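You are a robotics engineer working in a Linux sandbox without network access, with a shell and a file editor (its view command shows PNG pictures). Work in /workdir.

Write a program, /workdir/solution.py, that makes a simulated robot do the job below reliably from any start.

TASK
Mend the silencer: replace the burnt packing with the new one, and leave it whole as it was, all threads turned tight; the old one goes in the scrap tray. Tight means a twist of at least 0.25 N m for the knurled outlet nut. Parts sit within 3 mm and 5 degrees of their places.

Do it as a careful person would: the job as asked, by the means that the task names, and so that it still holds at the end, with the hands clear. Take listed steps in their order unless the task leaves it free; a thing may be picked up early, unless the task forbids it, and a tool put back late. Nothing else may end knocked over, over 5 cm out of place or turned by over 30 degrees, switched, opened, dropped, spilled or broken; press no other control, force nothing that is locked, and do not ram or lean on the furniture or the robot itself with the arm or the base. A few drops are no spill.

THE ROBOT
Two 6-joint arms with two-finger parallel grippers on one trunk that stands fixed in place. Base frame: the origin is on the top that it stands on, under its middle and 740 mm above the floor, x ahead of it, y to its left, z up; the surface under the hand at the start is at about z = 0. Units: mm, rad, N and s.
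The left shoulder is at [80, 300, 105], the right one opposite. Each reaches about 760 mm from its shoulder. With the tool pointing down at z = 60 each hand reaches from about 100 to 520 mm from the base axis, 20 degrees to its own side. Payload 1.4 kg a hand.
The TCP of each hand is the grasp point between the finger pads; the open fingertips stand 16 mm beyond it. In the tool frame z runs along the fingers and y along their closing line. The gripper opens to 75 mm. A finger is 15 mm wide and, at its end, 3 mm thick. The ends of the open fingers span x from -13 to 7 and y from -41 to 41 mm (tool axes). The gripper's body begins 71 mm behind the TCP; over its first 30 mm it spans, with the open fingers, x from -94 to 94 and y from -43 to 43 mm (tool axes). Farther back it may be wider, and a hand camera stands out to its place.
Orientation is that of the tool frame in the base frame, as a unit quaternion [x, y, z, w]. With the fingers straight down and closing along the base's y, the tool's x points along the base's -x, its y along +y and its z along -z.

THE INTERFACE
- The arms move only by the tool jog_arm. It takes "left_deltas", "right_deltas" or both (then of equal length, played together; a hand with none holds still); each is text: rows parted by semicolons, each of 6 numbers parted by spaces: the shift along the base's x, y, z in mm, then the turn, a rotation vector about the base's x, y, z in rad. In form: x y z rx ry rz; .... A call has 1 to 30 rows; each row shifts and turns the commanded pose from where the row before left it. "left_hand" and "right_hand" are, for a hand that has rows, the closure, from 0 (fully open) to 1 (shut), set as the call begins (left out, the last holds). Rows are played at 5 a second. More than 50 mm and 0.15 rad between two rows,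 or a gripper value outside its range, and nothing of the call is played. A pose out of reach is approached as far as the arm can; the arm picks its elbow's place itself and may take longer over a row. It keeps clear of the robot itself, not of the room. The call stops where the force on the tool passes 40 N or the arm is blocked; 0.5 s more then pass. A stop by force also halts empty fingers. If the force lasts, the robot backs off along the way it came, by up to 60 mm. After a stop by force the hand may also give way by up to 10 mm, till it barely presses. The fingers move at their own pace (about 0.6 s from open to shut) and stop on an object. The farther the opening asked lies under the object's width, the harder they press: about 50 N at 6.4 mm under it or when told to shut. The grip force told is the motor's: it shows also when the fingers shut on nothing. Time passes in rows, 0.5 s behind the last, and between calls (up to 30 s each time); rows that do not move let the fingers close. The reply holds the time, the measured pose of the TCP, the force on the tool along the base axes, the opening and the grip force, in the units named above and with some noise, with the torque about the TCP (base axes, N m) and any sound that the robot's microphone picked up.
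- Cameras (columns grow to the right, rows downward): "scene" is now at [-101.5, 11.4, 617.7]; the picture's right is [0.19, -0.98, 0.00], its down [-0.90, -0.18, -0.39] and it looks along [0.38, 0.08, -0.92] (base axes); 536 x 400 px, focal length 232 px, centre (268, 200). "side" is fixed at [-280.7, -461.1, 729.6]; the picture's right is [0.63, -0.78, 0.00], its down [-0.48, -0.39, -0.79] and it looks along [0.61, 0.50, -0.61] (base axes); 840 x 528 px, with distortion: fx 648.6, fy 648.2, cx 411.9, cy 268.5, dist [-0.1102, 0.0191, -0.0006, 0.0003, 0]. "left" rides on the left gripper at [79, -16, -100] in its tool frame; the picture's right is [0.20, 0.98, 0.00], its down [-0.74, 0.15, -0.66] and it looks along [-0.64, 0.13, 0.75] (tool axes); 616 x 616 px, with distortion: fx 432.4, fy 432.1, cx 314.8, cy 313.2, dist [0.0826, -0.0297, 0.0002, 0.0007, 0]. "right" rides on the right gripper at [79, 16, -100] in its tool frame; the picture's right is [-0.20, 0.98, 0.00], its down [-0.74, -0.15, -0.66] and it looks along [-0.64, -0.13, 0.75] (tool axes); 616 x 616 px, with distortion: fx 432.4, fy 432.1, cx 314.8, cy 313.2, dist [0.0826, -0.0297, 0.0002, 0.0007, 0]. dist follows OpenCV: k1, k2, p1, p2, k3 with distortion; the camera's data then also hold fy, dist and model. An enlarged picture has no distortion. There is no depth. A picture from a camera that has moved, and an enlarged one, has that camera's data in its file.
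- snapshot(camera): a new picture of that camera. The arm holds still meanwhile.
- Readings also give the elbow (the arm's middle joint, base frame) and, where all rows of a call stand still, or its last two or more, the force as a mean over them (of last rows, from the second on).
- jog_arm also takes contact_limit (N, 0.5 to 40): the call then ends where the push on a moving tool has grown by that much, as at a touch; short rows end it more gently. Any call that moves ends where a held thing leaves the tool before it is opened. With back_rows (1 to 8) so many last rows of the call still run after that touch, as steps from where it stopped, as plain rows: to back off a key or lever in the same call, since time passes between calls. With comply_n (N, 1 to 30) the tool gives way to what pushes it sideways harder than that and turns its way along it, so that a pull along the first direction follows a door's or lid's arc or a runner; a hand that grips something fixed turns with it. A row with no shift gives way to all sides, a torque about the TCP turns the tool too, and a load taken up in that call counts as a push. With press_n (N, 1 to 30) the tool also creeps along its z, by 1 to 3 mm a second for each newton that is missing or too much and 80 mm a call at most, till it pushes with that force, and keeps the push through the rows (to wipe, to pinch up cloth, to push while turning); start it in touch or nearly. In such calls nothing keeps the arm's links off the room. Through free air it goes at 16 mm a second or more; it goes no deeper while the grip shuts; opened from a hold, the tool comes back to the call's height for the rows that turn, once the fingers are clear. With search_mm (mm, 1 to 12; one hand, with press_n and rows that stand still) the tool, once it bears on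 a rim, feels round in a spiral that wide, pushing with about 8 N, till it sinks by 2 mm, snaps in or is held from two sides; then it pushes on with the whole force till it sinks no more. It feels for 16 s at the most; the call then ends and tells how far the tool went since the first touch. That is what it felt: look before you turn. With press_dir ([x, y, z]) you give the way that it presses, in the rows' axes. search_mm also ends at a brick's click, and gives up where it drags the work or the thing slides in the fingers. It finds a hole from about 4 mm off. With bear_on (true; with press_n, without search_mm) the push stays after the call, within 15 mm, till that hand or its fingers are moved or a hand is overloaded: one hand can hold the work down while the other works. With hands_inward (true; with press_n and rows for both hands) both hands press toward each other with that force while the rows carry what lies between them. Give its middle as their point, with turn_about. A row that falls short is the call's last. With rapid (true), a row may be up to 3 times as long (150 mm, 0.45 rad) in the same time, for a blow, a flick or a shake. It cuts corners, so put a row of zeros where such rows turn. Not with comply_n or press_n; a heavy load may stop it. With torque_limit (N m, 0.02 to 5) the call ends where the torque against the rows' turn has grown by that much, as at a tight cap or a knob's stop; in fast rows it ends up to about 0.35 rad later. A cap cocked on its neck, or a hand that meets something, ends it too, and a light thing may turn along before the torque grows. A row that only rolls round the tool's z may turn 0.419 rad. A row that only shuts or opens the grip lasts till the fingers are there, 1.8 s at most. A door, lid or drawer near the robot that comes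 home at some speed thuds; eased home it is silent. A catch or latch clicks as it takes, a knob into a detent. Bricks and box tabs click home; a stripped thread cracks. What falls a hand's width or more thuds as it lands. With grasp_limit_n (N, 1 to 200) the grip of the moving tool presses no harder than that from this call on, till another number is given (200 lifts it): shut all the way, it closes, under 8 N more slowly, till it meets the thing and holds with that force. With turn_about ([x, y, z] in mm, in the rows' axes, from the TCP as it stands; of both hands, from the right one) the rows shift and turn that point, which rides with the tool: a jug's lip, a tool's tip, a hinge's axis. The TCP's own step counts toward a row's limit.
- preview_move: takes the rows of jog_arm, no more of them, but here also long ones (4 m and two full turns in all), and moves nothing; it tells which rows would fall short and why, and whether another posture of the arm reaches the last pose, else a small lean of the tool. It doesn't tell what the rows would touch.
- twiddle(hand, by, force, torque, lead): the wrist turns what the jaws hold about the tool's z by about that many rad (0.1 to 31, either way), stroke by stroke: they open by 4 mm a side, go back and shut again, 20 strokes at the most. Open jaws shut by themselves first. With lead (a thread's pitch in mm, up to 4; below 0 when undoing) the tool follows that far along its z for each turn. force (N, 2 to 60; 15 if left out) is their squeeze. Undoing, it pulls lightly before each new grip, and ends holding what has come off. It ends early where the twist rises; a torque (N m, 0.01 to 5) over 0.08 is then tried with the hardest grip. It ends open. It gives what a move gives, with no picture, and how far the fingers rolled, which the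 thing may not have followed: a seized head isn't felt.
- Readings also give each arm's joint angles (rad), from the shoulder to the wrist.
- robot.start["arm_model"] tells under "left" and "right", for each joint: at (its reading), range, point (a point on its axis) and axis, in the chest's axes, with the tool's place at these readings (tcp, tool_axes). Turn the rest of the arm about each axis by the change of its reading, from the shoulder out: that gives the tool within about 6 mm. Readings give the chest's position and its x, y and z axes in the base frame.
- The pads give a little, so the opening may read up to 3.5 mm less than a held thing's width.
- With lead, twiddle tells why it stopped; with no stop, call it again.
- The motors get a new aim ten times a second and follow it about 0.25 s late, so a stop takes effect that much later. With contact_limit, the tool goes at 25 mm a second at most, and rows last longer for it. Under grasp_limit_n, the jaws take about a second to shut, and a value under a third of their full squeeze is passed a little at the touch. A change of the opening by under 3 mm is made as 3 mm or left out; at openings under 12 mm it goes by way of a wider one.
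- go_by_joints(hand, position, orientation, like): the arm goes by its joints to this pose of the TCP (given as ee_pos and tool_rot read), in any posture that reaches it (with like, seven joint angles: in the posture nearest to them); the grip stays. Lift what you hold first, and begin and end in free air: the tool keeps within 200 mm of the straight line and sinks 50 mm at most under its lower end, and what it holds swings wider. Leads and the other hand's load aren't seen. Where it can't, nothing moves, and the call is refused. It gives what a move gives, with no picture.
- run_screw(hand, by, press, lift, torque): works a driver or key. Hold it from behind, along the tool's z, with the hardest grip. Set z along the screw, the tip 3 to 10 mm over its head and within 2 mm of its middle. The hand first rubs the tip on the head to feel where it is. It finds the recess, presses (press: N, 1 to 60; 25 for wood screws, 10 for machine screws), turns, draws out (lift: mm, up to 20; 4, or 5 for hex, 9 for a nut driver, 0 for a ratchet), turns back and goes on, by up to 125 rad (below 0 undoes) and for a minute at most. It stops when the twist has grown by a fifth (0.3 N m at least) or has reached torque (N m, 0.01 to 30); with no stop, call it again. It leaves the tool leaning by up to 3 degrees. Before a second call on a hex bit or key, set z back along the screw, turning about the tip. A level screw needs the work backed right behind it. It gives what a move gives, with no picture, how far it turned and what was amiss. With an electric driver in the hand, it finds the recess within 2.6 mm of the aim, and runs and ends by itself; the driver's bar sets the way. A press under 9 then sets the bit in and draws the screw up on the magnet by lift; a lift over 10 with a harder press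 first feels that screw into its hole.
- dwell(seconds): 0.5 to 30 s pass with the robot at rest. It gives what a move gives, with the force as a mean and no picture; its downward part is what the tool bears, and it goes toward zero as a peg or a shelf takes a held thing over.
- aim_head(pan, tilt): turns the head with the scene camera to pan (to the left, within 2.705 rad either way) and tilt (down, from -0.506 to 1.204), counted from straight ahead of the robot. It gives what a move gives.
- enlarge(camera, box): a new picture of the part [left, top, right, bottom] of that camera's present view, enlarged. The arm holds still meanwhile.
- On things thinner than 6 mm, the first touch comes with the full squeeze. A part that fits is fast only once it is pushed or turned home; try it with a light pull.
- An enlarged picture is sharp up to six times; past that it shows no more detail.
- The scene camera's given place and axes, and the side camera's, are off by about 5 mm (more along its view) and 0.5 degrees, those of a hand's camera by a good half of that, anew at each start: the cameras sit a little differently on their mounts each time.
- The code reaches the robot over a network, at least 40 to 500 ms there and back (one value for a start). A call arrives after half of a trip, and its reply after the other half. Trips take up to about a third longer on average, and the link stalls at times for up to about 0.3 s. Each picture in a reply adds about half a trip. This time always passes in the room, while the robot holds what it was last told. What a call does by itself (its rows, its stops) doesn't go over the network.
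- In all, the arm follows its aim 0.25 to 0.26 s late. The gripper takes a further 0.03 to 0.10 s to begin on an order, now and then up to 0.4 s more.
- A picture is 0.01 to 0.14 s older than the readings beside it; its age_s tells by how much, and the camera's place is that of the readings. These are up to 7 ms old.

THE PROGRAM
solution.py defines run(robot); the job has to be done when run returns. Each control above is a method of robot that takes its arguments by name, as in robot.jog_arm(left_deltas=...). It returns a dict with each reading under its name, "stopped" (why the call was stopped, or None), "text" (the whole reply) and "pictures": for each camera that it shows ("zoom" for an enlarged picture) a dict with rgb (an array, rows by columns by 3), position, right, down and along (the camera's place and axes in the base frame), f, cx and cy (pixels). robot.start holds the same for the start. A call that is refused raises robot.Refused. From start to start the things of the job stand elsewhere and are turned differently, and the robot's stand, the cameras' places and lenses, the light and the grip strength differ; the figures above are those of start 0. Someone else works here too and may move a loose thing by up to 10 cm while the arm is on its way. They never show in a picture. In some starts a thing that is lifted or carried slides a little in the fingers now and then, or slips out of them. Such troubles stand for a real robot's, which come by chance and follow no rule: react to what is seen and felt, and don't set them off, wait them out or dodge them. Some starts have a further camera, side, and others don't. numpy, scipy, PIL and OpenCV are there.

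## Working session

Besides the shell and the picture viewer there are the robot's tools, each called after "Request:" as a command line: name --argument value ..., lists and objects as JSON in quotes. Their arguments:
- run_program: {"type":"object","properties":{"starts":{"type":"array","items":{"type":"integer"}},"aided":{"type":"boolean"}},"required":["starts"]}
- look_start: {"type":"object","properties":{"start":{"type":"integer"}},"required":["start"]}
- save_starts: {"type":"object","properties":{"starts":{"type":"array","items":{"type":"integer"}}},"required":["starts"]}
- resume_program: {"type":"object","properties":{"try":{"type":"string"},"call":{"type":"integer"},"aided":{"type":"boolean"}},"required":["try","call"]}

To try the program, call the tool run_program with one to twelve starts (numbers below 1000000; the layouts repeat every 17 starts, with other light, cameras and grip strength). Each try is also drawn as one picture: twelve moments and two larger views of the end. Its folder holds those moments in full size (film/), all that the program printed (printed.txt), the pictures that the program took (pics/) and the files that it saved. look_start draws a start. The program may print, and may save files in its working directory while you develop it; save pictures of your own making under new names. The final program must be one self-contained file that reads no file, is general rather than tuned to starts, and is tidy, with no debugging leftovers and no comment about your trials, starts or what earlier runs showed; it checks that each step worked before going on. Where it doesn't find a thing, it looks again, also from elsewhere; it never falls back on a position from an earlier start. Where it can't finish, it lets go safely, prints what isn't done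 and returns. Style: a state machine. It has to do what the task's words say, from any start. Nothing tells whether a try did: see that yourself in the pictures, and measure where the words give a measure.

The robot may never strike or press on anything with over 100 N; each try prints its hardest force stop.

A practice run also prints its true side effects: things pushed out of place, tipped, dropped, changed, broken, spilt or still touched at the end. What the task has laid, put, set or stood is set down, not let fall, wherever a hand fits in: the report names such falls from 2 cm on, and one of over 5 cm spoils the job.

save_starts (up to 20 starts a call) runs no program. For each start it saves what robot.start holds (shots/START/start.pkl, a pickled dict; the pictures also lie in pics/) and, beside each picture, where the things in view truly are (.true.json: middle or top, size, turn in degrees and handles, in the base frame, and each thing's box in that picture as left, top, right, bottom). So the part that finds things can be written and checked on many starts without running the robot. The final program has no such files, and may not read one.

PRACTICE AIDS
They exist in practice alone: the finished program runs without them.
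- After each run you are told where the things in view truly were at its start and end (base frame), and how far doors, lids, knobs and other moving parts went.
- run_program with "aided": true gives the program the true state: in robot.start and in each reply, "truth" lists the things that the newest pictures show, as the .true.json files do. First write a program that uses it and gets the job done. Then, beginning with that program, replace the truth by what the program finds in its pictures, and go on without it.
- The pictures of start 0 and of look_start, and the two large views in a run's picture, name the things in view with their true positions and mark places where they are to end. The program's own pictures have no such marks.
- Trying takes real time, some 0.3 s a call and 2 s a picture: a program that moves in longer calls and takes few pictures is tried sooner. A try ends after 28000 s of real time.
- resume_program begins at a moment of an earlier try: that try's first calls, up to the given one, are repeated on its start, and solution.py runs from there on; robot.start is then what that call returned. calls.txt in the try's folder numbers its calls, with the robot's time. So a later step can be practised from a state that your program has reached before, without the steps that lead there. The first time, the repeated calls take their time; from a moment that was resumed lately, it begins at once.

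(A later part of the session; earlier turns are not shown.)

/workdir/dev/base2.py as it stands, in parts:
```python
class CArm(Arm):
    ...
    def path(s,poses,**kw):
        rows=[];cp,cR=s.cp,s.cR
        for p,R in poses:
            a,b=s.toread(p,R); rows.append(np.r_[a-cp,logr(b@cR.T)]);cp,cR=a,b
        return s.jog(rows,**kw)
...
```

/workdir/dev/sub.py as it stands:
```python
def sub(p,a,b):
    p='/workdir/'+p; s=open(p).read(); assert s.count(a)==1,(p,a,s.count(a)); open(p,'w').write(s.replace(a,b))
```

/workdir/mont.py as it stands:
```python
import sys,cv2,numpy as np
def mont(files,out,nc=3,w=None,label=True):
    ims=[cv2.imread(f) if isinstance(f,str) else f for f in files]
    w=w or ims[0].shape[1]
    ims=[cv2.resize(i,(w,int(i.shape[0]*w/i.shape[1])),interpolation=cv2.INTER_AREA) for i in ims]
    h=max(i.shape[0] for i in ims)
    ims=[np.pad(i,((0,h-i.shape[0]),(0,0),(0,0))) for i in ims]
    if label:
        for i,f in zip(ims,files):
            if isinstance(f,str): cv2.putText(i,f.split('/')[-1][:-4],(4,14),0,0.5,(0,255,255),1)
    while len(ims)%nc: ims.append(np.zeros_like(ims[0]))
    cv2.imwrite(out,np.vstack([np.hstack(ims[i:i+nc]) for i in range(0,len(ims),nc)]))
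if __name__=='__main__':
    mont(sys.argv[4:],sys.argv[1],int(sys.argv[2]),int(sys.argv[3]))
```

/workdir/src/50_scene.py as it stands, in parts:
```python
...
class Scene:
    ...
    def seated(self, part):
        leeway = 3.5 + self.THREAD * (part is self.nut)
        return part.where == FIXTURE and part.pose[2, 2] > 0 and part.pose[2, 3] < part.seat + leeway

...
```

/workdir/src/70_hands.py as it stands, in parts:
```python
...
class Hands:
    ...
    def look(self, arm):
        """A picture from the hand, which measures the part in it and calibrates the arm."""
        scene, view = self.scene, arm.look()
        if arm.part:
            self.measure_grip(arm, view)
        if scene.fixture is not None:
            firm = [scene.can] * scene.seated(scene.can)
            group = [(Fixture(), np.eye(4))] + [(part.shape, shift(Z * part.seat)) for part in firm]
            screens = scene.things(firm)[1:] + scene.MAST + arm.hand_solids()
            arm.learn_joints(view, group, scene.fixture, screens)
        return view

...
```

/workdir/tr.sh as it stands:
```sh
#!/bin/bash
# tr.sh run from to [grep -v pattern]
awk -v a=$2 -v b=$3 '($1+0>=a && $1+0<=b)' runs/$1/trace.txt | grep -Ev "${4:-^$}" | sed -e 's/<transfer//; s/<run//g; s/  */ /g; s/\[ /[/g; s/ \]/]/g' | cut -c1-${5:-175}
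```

```bash
cd /workdir && python3 - <<'E'
import sys; sys.path.insert(0,'dev')
from sub import sub
sub('src/70_hands.py','firm = [scene.can] * scene.seated(scene.can)','firm = [scene.can] if scene.seated(scene.can) else []')
E
grep -n "\] \* (" src/*.py | cut -c1-200; rm -rf /tmp/cases; mkdir /tmp/cases; ./build.sh dev/hooks.py dev/drop.py
```

```text
src/10_geometry.py:87:    where = np.interp(marks[-1] * (1 - np.cos(phases)) / 2, marks, np.arange(len(poses)))
src/10_geometry.py:89:    return nudged(poses[index], steps[index] * (where - index)[:, None])
src/10_geometry.py:123:        wrist = points[5] + axes[5] * ((points[4] - points[5]) @ axes[5])
src/10_geometry.py:124:        self.foot = points[0] * (X + Y)
src/20_shapes.py:133:            cosine = (corner[0] + normal[1] / normal[0] * (corner[1] - eye[2])) / max(away, 1e-6)
src/40_arm.py:179:        foot = shift(self.chain.foot + self.belief.mean[self.ORIGIN] * (X + Y))
src/50_scene.py:185:        return [(Fixture(), self.fixture)] * (self.fixture is not None) + [(part.shape, part.pose) for part in loose]
src/80_job.py:146:        self.planner.shunned += [(hands.stance, 150, 12)] * (hands.stance is not None)
src/80_job.py:210:        undone += ["the burnt packing is not in the scrap tray"] * (scene.old.where != TRAY)
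src/80_job.py:211:        return undone + ["the nut has not been tightened"] * (not self.tight)
1994 solution.py
```

Request:
run_program --starts '[63,64,65,66,67,68,69,70,71,72,73,74]' --aided true

```text
start 63: the program ran to its end; ended at 367 s after 261 calls; force stops 0; side effects: none; picture: runs/030_start63/film.png
truly, at the start (base frame, mm): new packing middle [379.0, -182.0, 25.0], turned -124.0 degrees; silencer can middle [290.0, -50.0, 59.0], turned -90.0 degrees; silencer end cap middle [290.0, -50.0, 106.0], turned -90.0 degrees; knurled outlet nut middle [290.0, -50.0, 124.0], turned -90.0 degrees; scrap tray top [300.0, 210.0, 4.0], turned -90.0 degrees; scrap tray middle [300.0, 210.0, 18.0], turned -90.0 degrees; leaflet middle [593.0, 139.0, 133.0], turned -80.0 degrees; spray can middle [710.0, 550.0, 105.0], turned -114.0 degrees
truly, at the end (base frame, mm): new packing middle [379.0, -182.0, 25.0], turned -124.0 degrees; silencer can middle [290.0, -50.0, 59.0], turned -90.0 degrees; silencer end cap middle [290.0, -50.0, 106.0], turned -90.0 degrees; knurled outlet nut middle [317.0, -372.0, 21.0], turned 164.0 degrees; scrap tray top [300.0, 210.0, 4.0], turned -90.0 degrees; scrap tray middle [300.0, 210.0, 18.0], turned -90.0 degrees
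case ('flip',)
@150 Setback: the nut is not where it was.
@164 Setback: no hand has room to take the nut.
@169 Setback: no hand has room to take the nut.
@261 Not done: the new packing is not in its place; the nut is not in its place; the burnt packing is not in the sc

start 64: the program ran to its end; ended at 1561 s after 1018 calls; force stops 0; side effects: none; picture: runs/030_start64/film.png
truly, at the start (base frame, mm): new packing middle [330.0, -246.0, 25.0], turned -87.0 degrees; silencer can middle [290.0, -100.0, 59.0], turned -90.0 degrees; silencer end cap middle [290.0, -100.0, 106.0], turned -90.0 degrees; knurled outlet nut middle [290.0, -100.0, 124.0], turned -90.0 degrees; scrap tray top [300.0, 160.0, 4.0], turned -90.0 degrees; scrap tray middle [300.0, 160.0, 18.0], turned -90.0 degrees; leaflet middle [644.0, 176.0, 133.0], turned -83.0 degrees; spray can middle [710.0, 500.0, 105.0], turned -114.0 degrees
truly, at the end (base frame, mm): new packing middle [290.0, -100.0, 59.0], turned -79.0 degrees; silencer can middle [290.0, -101.0, 59.0], turned -143.0 degrees; silencer end cap middle [291.0, -100.0, 112.0], turned 68.0 degrees; knurled outlet nut middle [353.0, -318.0, 9.0], turned 117.0 degrees; burnt packing middle [302.0, 160.0, 39.0], turned -56.0 degrees; scrap tray top [300.0, 160.0, 4.0], turned -90.0 degrees; scrap tray middle [300.0, 160.0, 18.0], turned -90.0 degrees
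case ('can', 'travel', 1, 0.8)
drop [376. 286. 120.]
@139 Setback: the left arm stopped: the held thing left the tool.
@237 Setback: the can is not where it was.
@415 Setback: the nut does not run down its thread.
@497 Setback: the nut does not run down its thread.
@1018 Not done: the nut is not in its place; the nut has not been tightened.

start 65: the program ran to its end; ended at 1139 s after 555 calls; force stops 0; side effects: none; picture: runs/030_start65/film.png
truly, at the start (base frame, mm): new packing middle [116.0, -115.0, 25.0], turned -109.0 degrees; silencer can middle [240.0, 0.0, 59.0], turned -90.0 degrees; silencer end cap middle [240.0, 0.0, 106.0], turned -90.0 degrees; knurled outlet nut middle [240.0, 0.0, 124.0], turned -90.0 degrees; scrap tray top [250.0, 260.0, 4.0], turned -90.0 degrees; leaflet middle [521.0, 292.0, 133.0], turned -75.0 degrees; scrap tray middle [250.0, 260.0, 18.0], turned -90.0 degrees; anti-seize tin middle [660.0, -580.0, 35.0], turned -67.0 degrees; spray can middle [660.0, 600.0, 105.0], turned -114.0 degrees
truly, at the end (base frame, mm): new packing middle [116.0, -115.0, 25.0], turned -109.0 degrees; silencer can middle [240.0, 0.0, 59.0], turned -95.0 degrees; silencer end cap middle [240.0, 1.0, 106.0], turned -117.0 degrees; knurled outlet nut middle [240.0, 0.0, 124.0], turned 160.0 degrees; scrap tray top [250.0, 260.0, 4.0], turned -90.0 degrees; scrap tray middle [250.0, 260.0, 18.0], turned -90.0 degrees; leaflet middle [521.0, 292.0, 133.0], turned -75.0 degrees
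case ('flip',)
@253 Setback: the nut does not go down into its place.
@314 Setback: the nut is not where it was.
@394 Setback: the nut spins freely on its seat, so it has to be turned over.
@555 Not done: the new packing is not in its place; the burnt packing is not in the scrap tray.

start 66: the program ran to its end; ended at 1188 s after 573 calls; force stops 0; side effects: none; picture: runs/030_start66/film.png
truly, at the start (base frame, mm): new packing middle [410.0, -169.0, 25.0], turned -64.0 degrees; silencer can middle [290.0, -50.0, 59.0], turned -90.0 degrees; silencer end cap middle [290.0, -50.0, 106.0], turned -90.0 degrees; knurled outlet nut middle [290.0, -50.0, 124.0], turned -90.0 degrees; scrap tray top [300.0, 210.0, 4.0], turned -90.0 degrees; leaflet middle [549.0, 301.0, 133.0], turned -88.0 degrees; scrap tray middle [300.0, 210.0, 18.0], turned -90.0 degrees
truly, at the end (base frame, mm): new packing middle [291.0, -51.0, 59.0], turned -81.0 degrees; silencer can middle [290.0, -50.0, 59.0], turned -92.0 degrees; silencer end cap middle [289.0, -50.0, 106.0], turned -101.0 degrees; knurled outlet nut middle [290.0, -50.0, 124.0], turned 81.0 degrees; burnt packing middle [303.0, 208.0, 39.0], turned -27.0 degrees; scrap tray top [300.0, 210.0, 4.0], turned -90.0 degrees; scrap tray middle [300.0, 210.0, 18.0], turned -90.0 degrees; leaflet middle [549.0, 301.0, 133.0], turned -88.0 degrees
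case ('nut', 'travel', 1, 0.3)
drop [ 320. -102.  163.]
@130 Setback: the right arm stopped: the held thing left the tool.
@405 Setback: the nut spins freely on its seat, so it has to be turned over.
@474 Setback: the nut is not where it was.
@573 The silencer is mended.

start 67: the program ran to its end; ended at 2900 s after 2162 calls; force stops 0; side effects: none; picture: runs/030_start67/film.png
truly, at the start (base frame, mm): new packing middle [303.0, -245.0, 25.0], turned -111.0 degrees; silencer can middle [240.0, -100.0, 59.0], turned -90.0 degrees; silencer end cap middle [240.0, -100.0, 106.0], turned -90.0 degrees; knurled outlet nut middle [240.0, -100.0, 124.0], turned -90.0 degrees; scrap tray top [250.0, 160.0, 4.0], turned -90.0 degrees; leaflet middle [555.0, 177.0, 133.0], turned -92.0 degrees; scrap tray middle [250.0, 160.0, 18.0], turned -90.0 degrees; spray can middle [660.0, 500.0, 105.0], turned -114.0 degrees
truly, at the end (base frame, mm): new packing middle [239.0, -100.0, 59.0], turned -83.0 degrees; silencer can middle [346.0, 386.0, 45.0], turned 1.0 degrees; silencer end cap middle [423.0, 432.0, 10.0], turned -32.0 degrees; knurled outlet nut middle [322.0, -447.0, 9.0], turned -77.0 degrees; burnt packing middle [254.0, 157.0, 39.0], turned -29.0 degrees; scrap tray top [250.0, 160.0, 4.0], turned -90.0 degrees; scrap tray middle [250.0, 160.0, 18.0], turned -90.0 degrees
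case ('can', 'lift', 2, 0.7)
drop [344. 393.  80.]
@249 Setback: the left arm stopped: the held thing left the tool.
@253 Setback: the can is not seen in the hand.
@256 Setback: the can is not seen in the hand.
@398 Setback: not found: end cap.
@524 Setback: not found: end cap.
@2162 Not done: the can is not in its place; the end cap is not in its place; the nut is not in its place; the nut h

start 68: the program ran to its end; ended at 1003 s after 441 calls; force stops 0; side effects: none; picture: runs/030_start68/film.png
truly, at the start (base frame, mm): new packing middle [254.0, -203.0, 25.0], turned -119.0 degrees; silencer can middle [240.0, 0.0, 59.0], turned -90.0 degrees; silencer end cap middle [240.0, 0.0, 106.0], turned -90.0 degrees; knurled outlet nut middle [240.0, 0.0, 124.0], turned -90.0 degrees; scrap tray top [250.0, 260.0, 4.0], turned -90.0 degrees; leaflet middle [506.0, 165.0, 133.0], turned -99.0 degrees; scrap tray middle [250.0, 260.0, 18.0], turned -90.0 degrees; anti-seize tin middle [660.0, -580.0, 35.0], turned -67.0 degrees; spray can middle [660.0, 600.0, 105.0], turned -114.0 degrees
truly, at the end (base frame, mm): new packing middle [240.0, 0.0, 59.0], turned -134.0 degrees; silencer can middle [240.0, 1.0, 59.0], turned -93.0 degrees; silencer end cap middle [240.0, 1.0, 106.0], turned -92.0 degrees; knurled outlet nut middle [240.0, 0.0, 124.0], turned -85.0 degrees; burnt packing middle [254.0, 259.0, 39.0], turned -3.0 degrees; scrap tray top [250.0, 260.0, 4.0], turned -90.0 degrees; scrap tray middle [250.0, 260.0, 18.0], turned -90.0 degrees
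case ('can', 'travel', 2, 0.5)
drop [ 362. -174.  155.]
@250 Setback: the right arm stopped: the held thing left the tool.
@441 The silencer is mended.

start 69: the program ran to its end; ended at 806 s after 453 calls; force stops 0; side effects: none; picture: runs/030_start69/film.png
truly, at the start (base frame, mm): new packing middle [155.0, -100.0, 25.0], turned 71.0 degrees; silencer can middle [290.0, -150.0, 59.0], turned -90.0 degrees; silencer end cap middle [290.0, -150.0, 106.0], turned -90.0 degrees; knurled outlet nut middle [290.0, -150.0, 124.0], turned -90.0 degrees; scrap tray top [300.0, 110.0, 4.0], turned -90.0 degrees; leaflet middle [551.0, 157.0, 133.0], turned -94.0 degrees; scrap tray middle [300.0, 110.0, 18.0], turned -90.0 degrees; spray can middle [710.0, 450.0, 105.0], turned -114.0 degrees
truly, at the end (base frame, mm): 
case ('bur', 'travel', 1, 0.45)
drop [328. -20. 182.]
@186 Setback: the left arm stopped: the held thing left the tool.
@453 The silencer is mended.

start 70: the program ran to its end; ended at 358 s after 261 calls; force stops 0; side effects: none; picture: runs/030_start70/film.png
truly, at the start (base frame, mm): new packing middle [258.0, -215.0, 25.0], turned -13.0 degrees; silencer can middle [290.0, -50.0, 59.0], turned -90.0 degrees; silencer end cap middle [290.0, -50.0, 106.0], turned -90.0 degrees; knurled outlet nut middle [290.0, -50.0, 124.0], turned -90.0 degrees; scrap tray top [300.0, 210.0, 4.0], turned -90.0 degrees; scrap tray middle [300.0, 210.0, 18.0], turned -90.0 degrees; leaflet middle [612.0, 174.0, 133.0], turned -107.0 degrees; spray can middle [710.0, 550.0, 105.0], turned -114.0 degrees
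truly, at the end (base frame, mm): new packing middle [258.0, -215.0, 25.0], turned -13.0 degrees; silencer can middle [290.0, -50.0, 59.0], turned -90.0 degrees; silencer end cap middle [290.0, -50.0, 106.0], turned -90.0 degrees; knurled outlet nut middle [364.0, -418.0, 21.0], turned -22.0 degrees; scrap tray top [300.0, 210.0, 4.0], turned -90.0 degrees; scrap tray middle [300.0, 210.0, 18.0], turned -90.0 degrees
case ('flip',)
@142 Setback: the nut is not where it was.
@152 Setback: no hand has room to take the nut.
@158 Setback: no hand has room to take the nut.
@261 Not done: the new packing is not in its place; the nut is not in its place; the burnt packing is not in the sc

start 71: the program ran to its end; ended at 867 s after 435 calls; force stops 0; side effects: none; picture: runs/030_start71/film.png
truly, at the start (base frame, mm): new packing middle [275.0, -351.0, 25.0], turned 140.0 degrees; silencer can middle [240.0, -100.0, 59.0], turned -90.0 degrees; silencer end cap middle [240.0, -100.0, 106.0], turned -90.0 degrees; knurled outlet nut middle [240.0, -100.0, 124.0], turned -90.0 degrees; scrap tray top [250.0, 160.0, 4.0], turned -90.0 degrees; scrap tray middle [250.0, 160.0, 18.0], turned -90.0 degrees; leaflet middle [490.0, 77.0, 133.0], turned -98.0 degrees; spray can middle [660.0, 500.0, 105.0], turned -114.0 degrees
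truly, at the end (base frame, mm): 
case ('can', 'lift', 1, 0.4)
drop [238. -99. 113.]
@137 Setback: the right arm stopped: the held thing left the tool.
@435 The silencer is mended.

start 72: the program ran to its end; ended at 861 s after 441 calls; force stops 0; side effects: none; picture: runs/030_start72/film.png
truly, at the start (base frame, mm): new packing middle [98.0, -140.0, 25.0], turned -20.0 degrees; silencer can middle [290.0, -100.0, 59.0], turned -90.0 degrees; silencer end cap middle [290.0, -100.0, 106.0], turned -90.0 degrees; knurled outlet nut middle [290.0, -100.0, 124.0], turned -90.0 degrees; scrap tray top [300.0, 160.0, 4.0], turned -90.0 degrees; scrap tray middle [300.0, 160.0, 18.0], turned -90.0 degrees; leaflet middle [565.0, 17.0, 133.0], turned -72.0 degrees; spray can middle [710.0, 500.0, 105.0], turned -114.0 degrees
truly, at the end (base frame, mm): new packing middle [290.0, -100.0, 59.0], turned -146.0 degrees; silencer can middle [291.0, -100.0, 59.0], turned -89.0 degrees; silencer end cap middle [291.0, -100.0, 106.0], turned -89.0 degrees; knurled outlet nut middle [290.0, -100.0, 124.0], turned -28.0 degrees; burnt packing middle [304.0, 159.0, 39.0], turned -57.0 degrees; scrap tray top [300.0, 160.0, 4.0], turned -90.0 degrees; scrap tray middle [300.0, 160.0, 18.0], turned -90.0 degrees
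case ('nut', 'lift', 1, 0.9)
drop [ 348. -285.   48.]
@316 Setback: the right arm stopped: the held thing left the tool.
@441 The silencer is mended.

start 73: the program ran to its end; ended at 789 s after 475 calls; force stops 0; side effects: none; picture: runs/030_start73/film.png
truly, at the start (base frame, mm): new packing middle [164.0, -139.0, 25.0], turned 92.0 degrees; silencer can middle [290.0, -50.0, 59.0], turned -90.0 degrees; silencer end cap middle [290.0, -50.0, 106.0], turned -90.0 degrees; knurled outlet nut middle [290.0, -50.0, 124.0], turned -90.0 degrees; scrap tray top [300.0, 210.0, 4.0], turned -90.0 degrees; scrap tray middle [300.0, 210.0, 18.0], turned -90.0 degrees; leaflet middle [584.0, 66.0, 133.0], turned -96.0 degrees; spray can middle [710.0, 550.0, 105.0], turned -114.0 degrees
truly, at the end (base frame, mm): 
case ('nut', 'travel', 2, 0.6)
@310 Setback: the nut is not where it was.
drop [ 341. -111.  132.]
@339 Setback: the right arm stopped: the held thing left the tool.
@475 The silencer is mended.

start 74: the program ran to its end; ended at 1053 s after 522 calls; force stops 0; side effects: none; picture: runs/030_start74/film.png
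truly, at the start (base frame, mm): new packing middle [328.0, -145.0, 25.0], turned -117.0 degrees; silencer can middle [290.0, 50.0, 59.0], turned -90.0 degrees; silencer end cap middle [290.0, 50.0, 106.0], turned -90.0 degrees; knurled outlet nut middle [290.0, 50.0, 124.0], turned -90.0 degrees; scrap tray top [300.0, 310.0, 4.0], turned -90.0 degrees; scrap tray middle [300.0, 310.0, 18.0], turned -90.0 degrees; leaflet middle [634.0, 276.0, 133.0], turned -102.0 degrees; anti-seize tin middle [710.0, -530.0, 35.0], turned -67.0 degrees
truly, at the end (base frame, mm): new packing middle [327.0, -152.0, 25.0], turned -117.0 degrees; silencer can middle [290.0, 50.0, 59.0], turned -91.0 degrees; silencer end cap middle [290.0, 51.0, 106.0], turned -91.0 degrees; knurled outlet nut middle [290.0, 50.0, 124.0], turned 16.0 degrees; scrap tray top [300.0, 310.0, 4.0], turned -90.0 degrees; scrap tray middle [300.0, 310.0, 18.0], turned -90.0 degrees
case ('flip',)
@196 Setback: the nut is not where it was.
@275 Setback: the nut spins freely on its seat, so it has to be turned over.
@345 Setback: the nut is not seen in the hand.
@361 Setback: the nut is not seen in the hand.
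@428 Setback: the nut is not where it was.
@522 Not done: the new packing is not in its place; the burnt packing is not in the scrap tray.
```

```bash
cd /workdir; ./tr.sh 030_start63 132 172 "share|fit Fix|fit Tra|fit new|fit can|fit cap" 200 | cut -c1-200; echo; ./tr.sh 030_start70 134 160 "share|fit Fix|fit Tra|fit new|fit can|fit cap" 200
```

```text
132 284.3 fit nut sight<reach_for<pick_up s0.90 n60 at [338.8 -374.2 9.1] tilt 178.7 d [-1.1 0.4 0.2 -0.2 0.6 -0.] nut[344, -377, 9]/0
133 285.8 r _follow<reach<reach_for n3 d [12.5 -4.6 -11.2] p [322.1 -367.6 27.1] lag [1.1 -0.9 -0.3 -0.1 0.3 -0.2] F [-0.8 0.2 -0.2] Tz -0.01 w 58.8 
134 285.8 fit nut sight<reach_for<pick_up s0.82 n61 at [338.7 -374. 9.1] tilt 178.5 d [-0.1 0.2 -0.1 -0.1 0.2 0.] nut[344, -377, 9]/0
135 287.1 r _follow<reach<reach_for n2 d [8.6 -3.6 -9.5] p [330.1 -370.8 17.] lag [1.8 -1.4 0.2 -0.2 -0.1 0.1] F [-0.8 -0.8 0.8] Tz 0.03 w 58.8 
136 288.3 r shut<close_on<pick_up n2 d [0. 0. 0.] c1.00 {'grasp_limit_n': 60} p [329.8 -371.4 16.4] lag [2.1 -0.8 0.7 -0.4 -0.2 0.2] F [-0.7 -0.2 0.] Tz 0.00 w 39.6 
137 289.5 r _follow<reach<lift n3 d [0.2 -0. 14.] p [328.2 -371.9 28.5] lag [3.8 -0.3 2.6 -0.3 -0.4 0.3] F [0. 0.7 -4.1] Tz -0.03 w 39.6 
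138 289.5 fit nut measure_grip<look<lift s0.74 n53 at [337.4 -374.3 20.5] tilt 178.3 d [-0.1 -0.1 -0.8 0.3 -0.1 -0.] nut[343, -378, 20]/0
139 291.5 r _follow<reach<lift n6 d [1.6 0.1 32.7] p [331.7 -372. 60.] lag [1.5 -0. 3.8 -0.2 -0.3 0.1] F [1.2 -0.2 -0.4] Tz 0.00 w 39.6 
140 291.5 fit nut measure_grip<look<lift s0.75 n53 at [340.9 -374.7 52.1] tilt 178.7 d [0.2 -0. -0.1 0.1 0.2 -0.] nut[346, -378, 52]/0
140 291.5 == deliver nut table 
141 296.9 r _follow<travel<put n21 d [-13.7 13.8 -1.3] p [319.6 -361.2 57.5] lag [1.4 0.8 0.2 0.3 0. -0.1] F [-3.4 4. -2.1] Tz -0.04 w 39.6 
142 301.7 r _follow<travel<put n21 d [22.3 -23.5 15.4] p [340. -385. 66.5] lag [1.5 0.6 0.9 0.9 -0.1 -0.5] F [-0.5 2. 0.] Tz 0.02 w 39.6 
143 301.7 fit nut measure_grip<look<put s0.70 n53 at [343. -378.8 55.4] tilt 89.2 d [0.1 0.3 -0.7 1.7 -0.4 -0.1] nut[347, -382, 60]/91
144 304.0 r _follow<reach<steer n7 d [-3. 3. -28.1] p [337.9 -382.5 40.1] lag [0.6 1.2 -0.6 0.7 0.1 -0.2] F [0. 0.6 -0.2] Tz 0.03 w 39.6 
145 304.0 fit nut measure_grip<look<steer s0.65 n54 at [340.6 -376.9 29.] tilt 89.7 d [-0. 0. -0.2 -0.1 0. -0.1] nut[345, -380, 34]/91
145 304.0 fit nut measure_grip<look<steer s0.69 n51 at [340.7 -375.9 24.5] tilt 91.0 d [0.1 1. -4.7 -1.3 0.3 -0.4] nut[345, -380, 34]/91
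146 306.7 r _follow<sink<set_down n8 d [0. -0.1 -10.7] p [338.2 -382.4 27.7] lag [0.3 1. 1.1 0.5 -0.1 0.1] F [-1. 0.3 -0.1] Tz 0.00 w 39.6 
147 306.7 fit nut measure_grip<look<sink s0.63 n54 at [341. -376.8 16.5] tilt 90.1 d [-0.1 -0. -0.2 -0.4 0.1 0.1] nut[345, -380, 22]/91
147 306.7 fit nut measure_grip<look<sink s0.73 n55 at [342.8 -372.5 8.6] tilt 81.8 d [1.7 4.2 -8.1 7.5 -2. -0.2] nut[345, -380, 22]/91
148 308.1 r open<let_go<put n1 d [0. 0. 0.] c0.22 p [338. -382.2 27.7] lag [0.5 0.8 1.1 0.5 -0.1 0.] F [-0.3 0.3 0.6] Tz 0.02 w 58.8 
149 309.4 r _follow<back_off<let_go n3 d [-5.3 -19.9 22.1] p [333.1 -399.9 50.1] lag [-0.2 -1.6 0.2 -0. -0.2 0.2] F [-0.3 1.5 -0.1] Tz 0.00 w 58.8 
150 309.4 fit nut sight<let_go<put s0.34 n62 at [327. -367.9 9.2] tilt 81.6 d [-15.8 4.7 0.6 0.2 -0.2 -6.3] nut[320, -373, 21]/90
150 309.4 == Setback: the nut is not where it was.
150 309.4 == recover nut table 
151 310.6 r open<recover n1 d [0. 0. 0.] c0.00 p [332.8 -399.7 50.5] lag [0.1 -1.8 -0.2 -0.1 -0.1 0.2] F [0.4 0.7 -1.] Tz 0.03 w 74.8 
152 312.3 r _follow<back_off<recover n5 d [-8.5 -31.2 34.1] p [325.3 -430.5 85.2] lag [-1.2 -2.5 -1.6 -0. -0.1 0.3] F [-3.2 5.4 -1.4] Tz -0.06 w 74.8 
152 312.3 == survey nut table 
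153 316.3 r _follow<travel<rest n17 d [-144.2 -54.8 135.9] p [180.2 -486.9 229.] lag [-1.3 -0.1 0.8 -0.3 0.1 0.3] F [0.8 -0.4 0.6] Tz -0.03 w 74.8 
157 316.3 fit nut recognise<find<keep_track s0.57 n77 at [316.4 -368.3 20.4] tilt 89.5 d nut[317, -372, 21]/90
158 316.3 fit nut recognise<find<keep_track s0.37 n90 at [575.6 311.6 8.3] tilt 0.2 d nut[317, -372, 21]/90
159 316.3 fit nut recognise<find<keep_track s0.58 n81 at [596.1 6.7 20.4] tilt 90.2 d nut[317, -372, 21]/90
160 316.3 fit nut recognise<find<keep_track s0.27 n62 at [667.8 298.4 20.4] tilt 89.9 d nut[317, -372, 21]/90
161 316.3 fit nut recognise<find<keep_track s0.57 n77 at [317.2 -369. 19.4] tilt 89.3 d nut[317, -372, 21]/90
162 316.3 fit nut recognise<find<keep_track s0.43 n92 at [577.6 312.2 7.8] tilt 4.2 d nut[317, -372, 21]/90
163 316.3 fit nut recognise<find<keep_track s0.60 n86 at [595.3 7.3 19.4] tilt 100.0 d nut[317, -372, 21]/90
164 316.3 == choose nut table [('bur', 'fix'), ('new', 'tab'), ('can', 'fix'), ('nut', 'tab')]
164 316.3 == pick_up nut fixture 
164 316.3 == Setback: no hand has room to take the nut.
164 316.3 == recover nut table 
164 316.3 == survey nut table 
168 316.3 fit nut recognise<confirm<keep_track s0.60 n87 at [595.4 7.4 19.3] tilt 100.3 d [0.1 0.1 -0.1 -0.1 0.3 -0.] nut[317, -372, 21]/90
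169 316.3 == choose nut table [('bur', 'fix'), ('new', 'tab'), ('can', 'fix'), ('nut', 'tab')]
169 316.3 == pick_up nut fixture 
169 316.3 == Setback: no hand has room to take the nut.
169 316.3 == recover nut table 
169 316.3 == survey nut table 

134 286.0 r _follow<travel<put n20 d [14. -23. 8.4] p [331.1 -409.8 66.1] lag [0.5 0.8 -0. 0.6 0.1 -0.3] F [0.6 -1.1 0.5] Tz 0.03 w 39.7 
135 286.0 fit nut measure_grip<look<put s0.69 n54 at [334.5 -401.2 57.9] tilt 89.8 d [0. 0.3 -0.3 0.5 -0.2 -0.] nut[334, -405, 59]/89
136 288.4 r _follow<reach<steer n8 d [-2.7 1.3 -30.4] p [328.4 -408.4 34.7] lag [0.6 0.6 0.9 0.3 0. -0.5] F [0.5 0.7 -0.4] Tz 0.03 w 39.7 
137 288.4 fit nut measure_grip<look<steer s0.59 n49 at [331.9 -399.6 26.2] tilt 89.9 d [-0. 0.2 -0.6 -0.1 0. 0.1] nut[332, -403, 28]/89
137 288.4 fit nut measure_grip<look<steer s0.70 n46 at [332.2 -398.6 22.3] tilt 91.2 d [0.3 1.1 -4.5 -1.3 0.5 -0.2] nut[332, -403, 28]/89
138 290.4 r _follow<sink<set_down n5 d [-0.3 -1.4 -6.7] p [328.4 -409.1 29.6] lag [0.3 -0.2 -0.7 0.4 -0.5 -0.3] F [-0.8 0.8 0.8] Tz 0.01 w 39.7 
139 290.4 fit nut measure_grip<look<sink s0.73 n48 at [332.1 -398.9 16.7] tilt 90.0 d [0.1 0.1 -0.3 0.1 -0. -0.2] nut[332, -404, 23]/90
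140 291.6 r open<let_go<put n1 d [0. 0. 0.] c0.22 p [328.9 -410.2 30.1] lag [-0.2 1. -1.2 0.4 -0.2 -0.3] F [0.1 1. 0.6] Tz 0.00 w 58.9 
141 292.7 r _follow<back_off<let_go n3 d [-7.5 -20.3 20.7] p [321.3 -428.5 50.6] lag [-0.2 -0.9 -0.9 -0.1 -0.1 -0.1] F [-0.6 1.8 -0.5] Tz 0.00 w 58.9 
142 292.7 fit nut sight<let_go<put s0.15 n75 at [346.3 -404.2 16.4] tilt 90.2 d [14.2 -5.3 -0.4 -0.2 0.2 3.6] nut[358, -415, 21]/90
142 292.7 == Setback: the nut is not where it was.
142 292.7 == recover nut table 
143 294.1 r open<recover n1 d [0. 0. 0.] c0.00 p [321.5 -428.7 50.7] lag [-0.4 -0.7 -1. -0.1 -0.1 -0.1] F [0.2 1. -0.9] Tz -0.04 w 74.9 
144 295.7 r _follow<back_off<recover n5 d [-13.4 -35.8 36.1] p [308.3 -464.4 86.7] lag [-0.7 -0.5 -0.7 -0.3 0.2 0.1] F [-1.5 2.2 0.2] Tz -0.01 w 74.9 
144 295.7 == survey nut table 
145 299.9 r _follow<travel<rest n18 d [-126.4 -27.5 143.9] p [179.4 -486.1 229.5] lag [-0.9 0.2 -0.4 -0.3 0.3 0.] F [0.7 -1.2 1.6] Tz -0.02 w 74.9 
149 299.9 fit nut recognise<find<keep_track s0.40 n62 at [369.2 -412.7 20.3] tilt 90.3 d nut[364, -418, 21]/90
150 299.9 fit nut recognise<find<keep_track s0.35 n77 at [660.6 373.4 20.2] tilt 90.1 d nut[364, -418, 21]/90
151 299.9 fit nut recognise<find<keep_track s0.59 n82 at [559.7 84.5 20.5] tilt 90.0 d nut[364, -418, 21]/90
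152 299.9 == choose nut table [('bur', 'fix'), ('new', 'tab'), ('can', 'fix'), ('nut', 'tab')]
152 299.9 == pick_up nut fixture 
152 299.9 == Setback: no hand has room to take the nut.
152 299.9 == recover nut table 
152 299.9 == survey nut table 
156 299.9 fit nut recognise<confirm<keep_track s0.56 n82 at [559.3 84.4 20.7] tilt 90.0 d [-0.4 -0.1 0.3 0. -0. 0.2] nut[364, -418, 21]/90
157 299.9 fit nut recognise<find<keep_track s0.59 n82 at [559.6 84.4 20.5] tilt 90.0 d nut[364, -418, 21]/90
158 299.9 == choose nut table [('bur', 'fix'), ('new', 'tab'), ('can', 'fix'), ('nut', 'tab')]
158 299.9 == pick_up nut fixture 
158 299.9 == Setback: no hand has room to take the nut.
158 299.9 == recover nut table 
158 299.9 == survey nut table 
```

```bash
cd /workdir && python3 mont.py view/a.png 3 500 runs/030_start63/o143.jpg runs/030_start63/o147.jpg runs/030_start63/o150.jpg runs/030_start63/o157.jpg runs/030_start63/o159.jpg runs/030_start70/o149.jpg && echo ok
```

```text
ok
```

View /workdir/view/a.png

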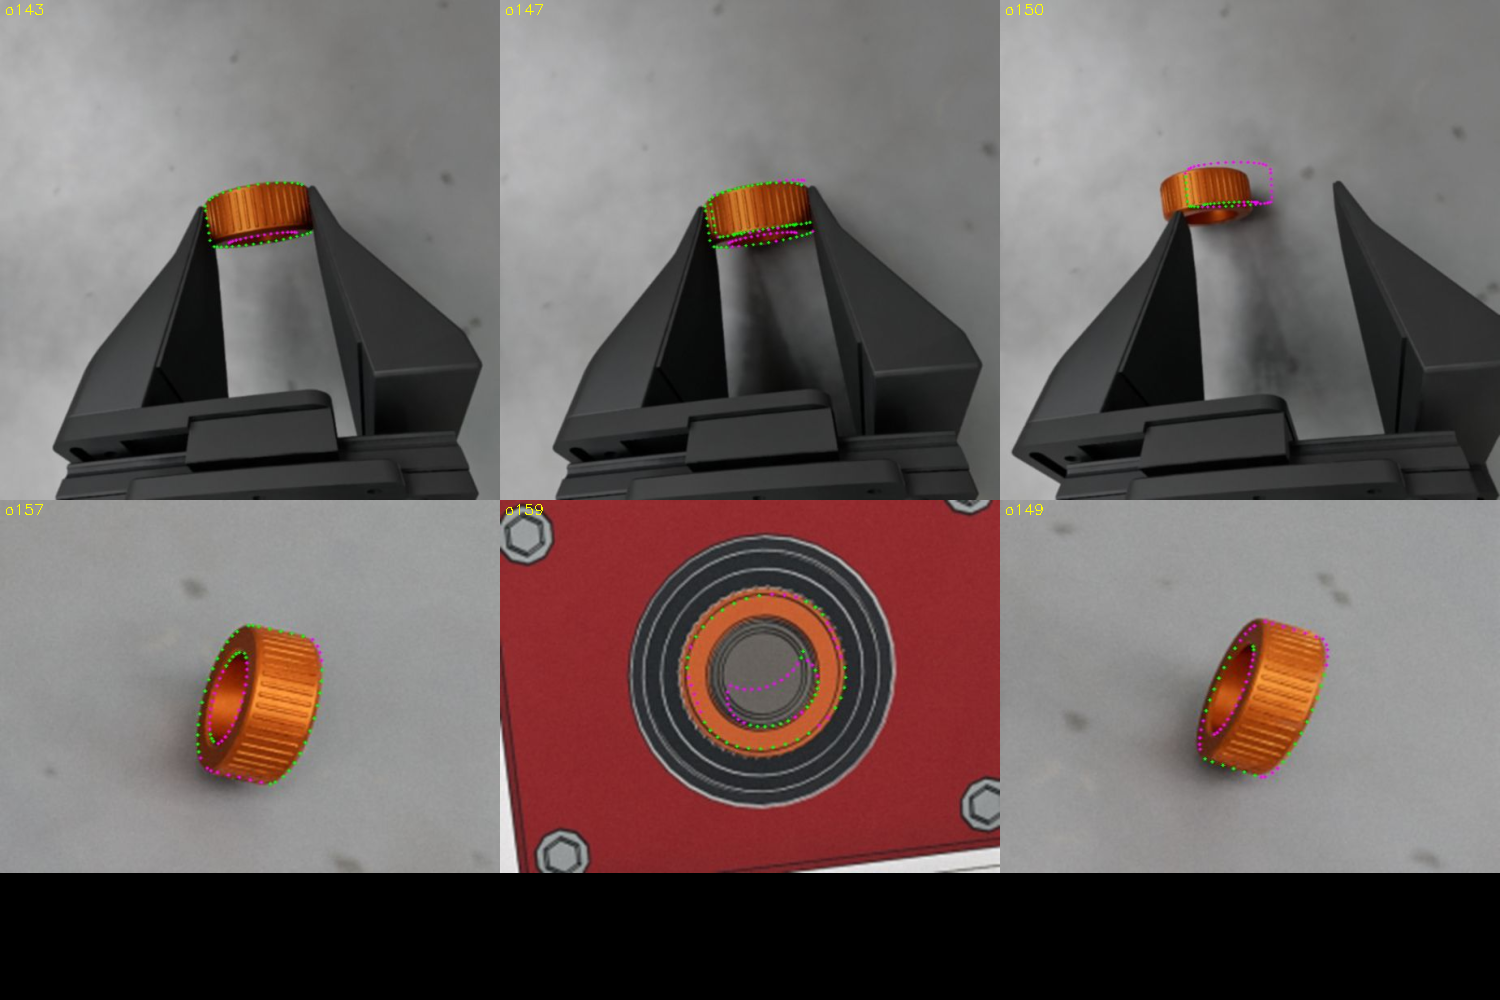

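```bash
cd /workdir && grep "==" runs/030_start64/trace.txt | cut -c1-150 | sed -n 8,48p; ./tr.sh 030_start64 139 160 "fit Fix|fit Tra|fit new|fit nut|fit old" 190 | grep -E "fit|share"| head -30; echo; ./tr.sh 030_start67 256 290 "fit Fix|fit Tra|fit new|fit nut|fit old" 190 | grep -E "fit|share|==" | head -40
```

```text
118 271.1 == pick_up can table 
134 298.1 == deliver can table 
135 304.8 == DROP at [376.3 286.1 119.9]
139 313.7 == Setback: the left arm stopped: the held thing left the tool.
139 313.7 == recover can table 
143 318.8 == survey can table 
156 323.1 == choose can table [('bur', 'fix'), ('new', 'tab'), ('can', 'tab'), ('end', 'tab'), ('nut', 'tab')]
156 323.1 == pick_up burnt packing tray 
171 359.9 == deliver burnt packing tray 
182 377.1 == survey burnt packing tray 
191 381.7 == choose burnt packing tray [('bur', 'tra'), ('new', 'tab'), ('can', 'tab'), ('end', 'tab'), ('nut', 'tab')]
191 381.7 == pick_up new packing fixture 
206 403.6 == deliver new packing fixture 
225 435.8 == survey new packing fixture 
233 440.7 == choose new packing fixture [('bur', 'tra'), ('new', 'fix'), ('can', 'tab'), ('end', 'tab'), ('nut', 'tab')]
233 440.7 == pick_up can fixture 
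237 452.9 == Setback: the can is not where it was.
237 452.9 == recover can fixture 
239 455.6 == survey can fixture 
247 461.7 == choose can fixture [('bur', 'tra'), ('new', 'fix'), ('can', 'tab'), ('end', 'tab'), ('nut', 'tab')]
247 461.7 == pick_up can fixture 
262 488.9 == deliver can fixture 
303 545.3 == survey can fixture 
310 551.1 == choose can fixture [('bur', 'tra'), ('new', 'fix'), ('can', 'fix'), ('end', 'tab'), ('nut', 'tab')]
310 551.1 == pick_up end cap fixture 
326 574.1 == deliver end cap fixture 
358 631.9 == survey end cap fixture 
364 638.5 == choose end cap fixture [('bur', 'tra'), ('new', 'fix'), ('can', 'fix'), ('nut', 'tab')]
364 638.5 == pick_up nut fixture 
379 656.6 == deliver nut fixture 
392 673.1 == survey nut fixture 
396 678.5 == choose nut fixture [('bur', 'tra'), ('new', 'fix'), ('can', 'fix'), ('nut', 'fix')]
396 678.5 == tighten_nut nut fixture 
415 711.8 == Setback: the nut does not run down its thread.
415 711.8 == unscrew_nut nut fixture 
429 733.4 == deliver nut table 
440 750.9 == survey nut table 
446 754.4 == choose nut table [('bur', 'tra'), ('new', 'fix'), ('can', 'fix'), ('nut', 'tab')]
446 754.4 == pick_up nut fixture 
461 771.9 == deliver nut fixture 
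474 786.7 == survey nut fixture 
146 323.1 share dark 1.00
147 323.1 share white 1.00
148 323.1 fit can recognise<find<keep_track s0.76 n205 at [406.3 221.1 29.2] tilt 90.0 d 
148 323.1 share teal 0.80
149 323.1 share orange 0.87
150 323.1 fit can recognise<check_cap<update s0.79 n205 at [406.2 221. 29.3] tilt 89.9 d [-0.1 -0.1 0.1 -0.1 -0. -0.1] 
150 323.1 share teal 0.80
150 323.1 fit cap check_cap<update<survey s0.40 n42 at [415.7 174.9 29.4] tilt 90.0 d [0. -0.1 0. 0.1 0. -0.] 
150 323.1 fit cap check_cap<update<survey s0.00 n22 at [396.7 267. 29.2] tilt 90.1 d [0. 0. 0. -0. -0. 0.] 
151 323.1 fit cap recognise<find<keep_track s0.59 n54 at [408.6 89.8 9.8] tilt 0.2 d 
152 323.1 fit cap recognise<find<keep_track s0.24 n66 at [215. 500.1 28.9] tilt 90.1 d 
153 323.1 fit cap recognise<find<keep_track s0.24 n54 at [-71.3 -528.2 28.9] tilt 89.6 d 
154 323.1 fit cap recognise<find<keep_track s0.18 n57 at [308.1 226.5 29.] tilt 89.9 d 
155 323.1 fit cap recognise<find<keep_track s0.38 n40 at [-23.8 618.1 28.8] tilt 89.9 d 
156 323.1 fit cap recognise<find<keep_track s0.74 n54 at [410.8 90.2 8.6] tilt 4.7 d 
156 323.1 share dark 0.98

256 483.5 fit can measure_grip<look<put s0.02 n168 at [248.4 -90.9 198.8] tilt 2.9 d [0. 0.5 -0.1 -0.2 -0. -0.] can[355, 387, 45]/0 cap[248, -94, 208]/2
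256 483.5 fit can measure_grip<look<put s0.12 n154 at [250.4 -92.8 182.2] tilt 15.2 d [2. -1.5 -16.6 -9.9 -8.9 -0.4] can[355, 387, 45]/0 cap[248, -94, 208]/2
256 483.5 fit can measure_grip<look<put s0.19 n111 at [235.4 -78.7 247.7] tilt 29.1 d can[355, 387, 45]/0 cap[248, -94, 208]/2
256 483.5 == Setback: the can is not seen in the hand.
256 483.5 == recover can fixture 
257 485.7 == deliver can fixture 
260 494.5 fit can measure_grip<look<put s0.18 n168 at [347.1 395. 93.6] tilt 2.7 d [0.2 0.2 0.5 0.1 0.4 0.] can[355, 387, 45]/0 cap[349, 388, 101]/2
260 494.5 fit can measure_grip<look<put s0.30 n149 at [345.4 395.4 72.7] tilt 8.2 d [-1.5 0.6 -20.5 0.5 -5.2 0.] can[355, 387, 45]/0 cap[349, 388, 101]/2
260 494.5 fit can measure_grip<look<put s0.35 n124 at [346.4 395.6 56.9] tilt 12.5 d can[355, 387, 45]/0 cap[349, 388, 101]/2
260 494.5 == Setback: the can is not seen in the hand.
260 494.5 == recover can table 
261 496.6 == deliver can table 
263 500.4 fit can measure_grip<look<put s0.08 n166 at [347.5 395.3 92.9] tilt 3.1 d [-0.1 -1. -1.1 -0.2 0.1 -0.] can[354, 388, 45]/0 cap[351, 388, 101]/2
263 500.4 fit can measure_grip<look<put s0.20 n149 at [343.8 391.9 77.] tilt 11.5 d [-3.8 -4.5 -17. 5.8 -5.9 0.2] can[354, 388, 45]/0 cap[351, 388, 101]/2
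263 500.4 fit can measure_grip<look<put s0.26 n139 at [349.1 397. 66.] tilt 4.7 d can[354, 388, 45]/0 cap[351, 388, 101]/2
263 500.4 == Setback: the can is not seen in the hand.
263 500.4 == recover can table 
264 502.7 == deliver can table 
266 507.9 fit can measure_grip<look<put s0.18 n168 at [348.1 395.3 93.] tilt 2.3 d [1.2 -0.6 -0. 0.4 0.7 0.] can[354, 388, 45]/0 cap[349, 390, 101]/2
266 507.9 fit can measure_grip<look<put s0.34 n151 at [345.6 396.4 73.3] tilt 8.8 d [-1.3 0.6 -19.8 -1.6 -5.8 -0.1] can[354, 388, 45]/0 cap[349, 390, 101]/2
266 507.9 fit can measure_grip<look<put s0.28 n134 at [345.4 397.2 62.9] tilt 11.0 d can[354, 388, 45]/0 cap[349, 390, 101]/2
266 507.9 == Setback: the can is not seen in the hand.
266 507.9 == recover can table 
271 518.3 == survey can table 
274 522.7 share dark 0.95
275 522.7 share brown 0.62
276 522.7 fit can recognise<find<keep_track s0.67 n175 at [342.2 388.3 45.1] tilt 0.1 d can[346, 386, 45]/0 cap[423, 432, 10]/0
276 522.7 share teal 0.38
277 522.7 share orange 0.93
278 522.7 fit can recognise<check_cap<update s0.67 n175 at [342.2 388.3 45.] tilt 0.1 d [0.1 0.1 -0. 0. -0. 0.] can[346, 386, 45]/0 cap[423, 432, 10]/0
278 522.7 share teal 0.38
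278 522.7 fit cap check_cap<update<survey s0.25 n40 at [342.4 389.3 92.9] tilt 0.2 d [0.3 1. 0.9 -0.3 0.2 -0.] cap[423, 432, 10]/0
279 522.7 fit cap recognise<find<keep_track s0.26 n58 at [202.8 229.1 28.9] tilt 90.1 d cap[423, 432, 10]/0
280 522.7 fit cap recognise<find<keep_track s0.33 n54 at [-119.8 216.6 28.9] tilt 89.2 d cap[423, 432, 10]/0
281 522.7 fit cap recognise<find<keep_track s0.63 n27 at [253. 144.1 29.] tilt 89.9 d cap[423, 432, 10]/0
282 522.7 fit cap recognise<find<keep_track s0.15 n39 at [91. -698.1 28.9] tilt 90.1 d cap[423, 432, 10]/0
283 522.7 fit cap recognise<find<keep_track s0.32 n53 at [-119.8 446.8 28.9] tilt 89.0 d cap[423, 432, 10]/0
284 522.7 fit cap recognise<find<keep_track s0.24 n58 at [203.3 229.8 28.3] tilt 91.3 d cap[423, 432, 10]/0
285 522.7 fit cap recognise<find<keep_track s0.35 n54 at [-119.4 220. 28.9] tilt 88.0 d cap[423, 432, 10]/0
286 522.7 fit cap recognise<find<keep_track s0.38 n47 at [252.5 140.1 29.] tilt 95.8 d cap[423, 432, 10]/0
```

```bash
cd /workdir && ./tr.sh 030_start64 310 366 "fit Fix|fit Tra|fit new|fit nut|fit old" 150 | grep -E "fit cap|fit can" | awk 'NR%3==1' | head -12;  ./tr.sh 030_start64 356 366 "fit Fix|fit Tra|fit new|fit nut|fit old" 170 | grep -E "fit cap|fit can"; ls runs/030_start64/o3[12]*.jpg | tr '\n' ' '; ls runs/030_start67/o2[7-9]*.jpg runs/030_start67/o3[01]*.jpg| sed 's/.*\///' | tr '\n' ' '; python3 mont.py view/a.png 3 500 runs/030_start64/o156.jpg runs/030_start64/o314.jpg runs/030_start64/o318.jpg runs/030_start64/o324.jpg runs/030_start64/o358.jpg runs/030_start64/o364.jpg
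```

```text
310 551.1 fit cap recognise<confirm<keep_track s0.72 n54 at [410.8 90.1 8.5] tilt 5.0 d [0. -0. -0.1 0.1 -0.2 0.] 
318 564.8 fit cap sight<reach_for<pick_up s0.47 n55 at [407.7 90.4 10.5] tilt 5.1 d [-0.5 0.2 -0.6 0.5 -0.1 1.4] 
322 569.7 fit cap measure_grip<look<lift s0.46 n56 at [408.2 90.6 20.3] tilt 10.5 d cap[416, 79, 21]/180
326 574.1 fit cap measure_grip<look<lift s0.45 n56 at [406.7 91.4 58.7] tilt 8.9 d cap[417, 81, 56]/180
328 579.5 fit cap measure_grip<look<put s0.47 n60 at [285.3 -86. 154.1] tilt 17.2 d cap[292, -95, 153]/174
330 581.4 fit cap measure_grip<look<steer s0.46 n57 at [283.6 -89.1 150.6] tilt 18.0 d cap[291, -99, 150]/173
332 583.1 fit cap measure_grip<look<steer s0.46 n56 at [284.2 -88.9 148.2] tilt 18.1 d cap[292, -99, 147]/173
334 585.0 fit cap measure_grip<look<steer s0.41 n56 at [283.8 -90.2 144.1] tilt 18.6 d cap[293, -100, 142]/174
336 588.0 fit cap measure_grip<look<sink s0.48 n56 at [281.9 -90. 130.3] tilt 18.8 d cap[291, -100, 129]/173
339 590.8 fit cap measure_grip<look<steer s0.58 n50 at [280.9 -92. 120.8] tilt 16.5 d cap[290, -100, 123]/175
343 594.4 fit cap measure_grip<look<steer s0.62 n48 at [285.3 -88. 110.1] tilt 7.6 d cap[290, -100, 113]/176
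346 598.7 fit cap measure_grip<look<steer s0.73 n44 at [284. -89. 114.7] tilt 12.4 d 
356 630.3 fit cap measure_grip<look<sink s0.80 n40 at [285.1 -88. 105.8] tilt 6.4 d [0.1 0. -0. 0. 0.1 0.] cap[290, -100, 113]/176
358 631.9 fit cap sight<let_go<put s1.00 n38 at [284. -89.1 106.4] tilt 6.6 d [-1. -1.1 0.6 0. -0.2 -0.] cap[290, -100, 112]/178
364 638.5 fit can recognise<check_cap<update s0.87 n122 at [284.8 -90.1 59.5] tilt 0.2 d [-0.5 -1. 0.7 0.3 -0. -0.] can[291, -101, 59]/180 cap[290, -100, 112]/178
364 638.5 fit cap check_cap<update<survey s0.75 n40 at [285.2 -89.6 106.7] tilt 0.2 d [0.3 0.5 0.2 0.2 -0.3 -0.] cap[290, -100, 112]/178
runs/030_start64/o310.jpg runs/030_start64/o314.jpg runs/030_start64/o316.jpg runs/030_start64/o318.jpg runs/030_start64/o322.jpg runs/030_start64/o326.jpg runs/030_start64/o328.jpg o274.jpg o275.jpg o276.jpg o277.jpg o278.jpg o279.jpg o280.jpg o281.jpg o282.jpg o283.jpg o284.jpg o285.jpg o286.jpg o287.jpg o288.jpg o291.jpg o292.jpg o293.jpg o294.jpg o295.jpg o296.jpg o297.jpg o298.jpg o299.jpg o300.jpg o301.jpg o302.jpg o303.jpg o304.jpg o305.jpg o306.jpg o309.jpg o310.jpg o311.jpg o312.jpg o313.jpg o314.jpg o315.jpg o316.jpg o317.jpg o318.jpg o319.jpg [ WARN:0@0.017] global loadsave.cpp:275 findDecoder imread_('runs/030_start64/o324.jpg'): can't open/read file: check file path/integrity
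Traceback (most recent call last):
  File "/workdir/mont.py", line 14, in <module>
    mont(sys.argv[4:],sys.argv[1],int(sys.argv[2]),int(sys.argv[3]))
    ~~~~^^^^^^^^^^^^^^^^^^^^^^^^^^^^^^^^^^^^^^^^^^^^^^^^^^^^^^^^^^^^
  File "/workdir/mont.py", line 5, in mont
    ims=[cv2.resize(i,(w,int(i.shape[0]*w/i.shape[1])),interpolation=cv2.INTER_AREA) for i in ims]
                             ^^^^^^^
AttributeError: 'NoneType' object has no attribute 'shape'
```

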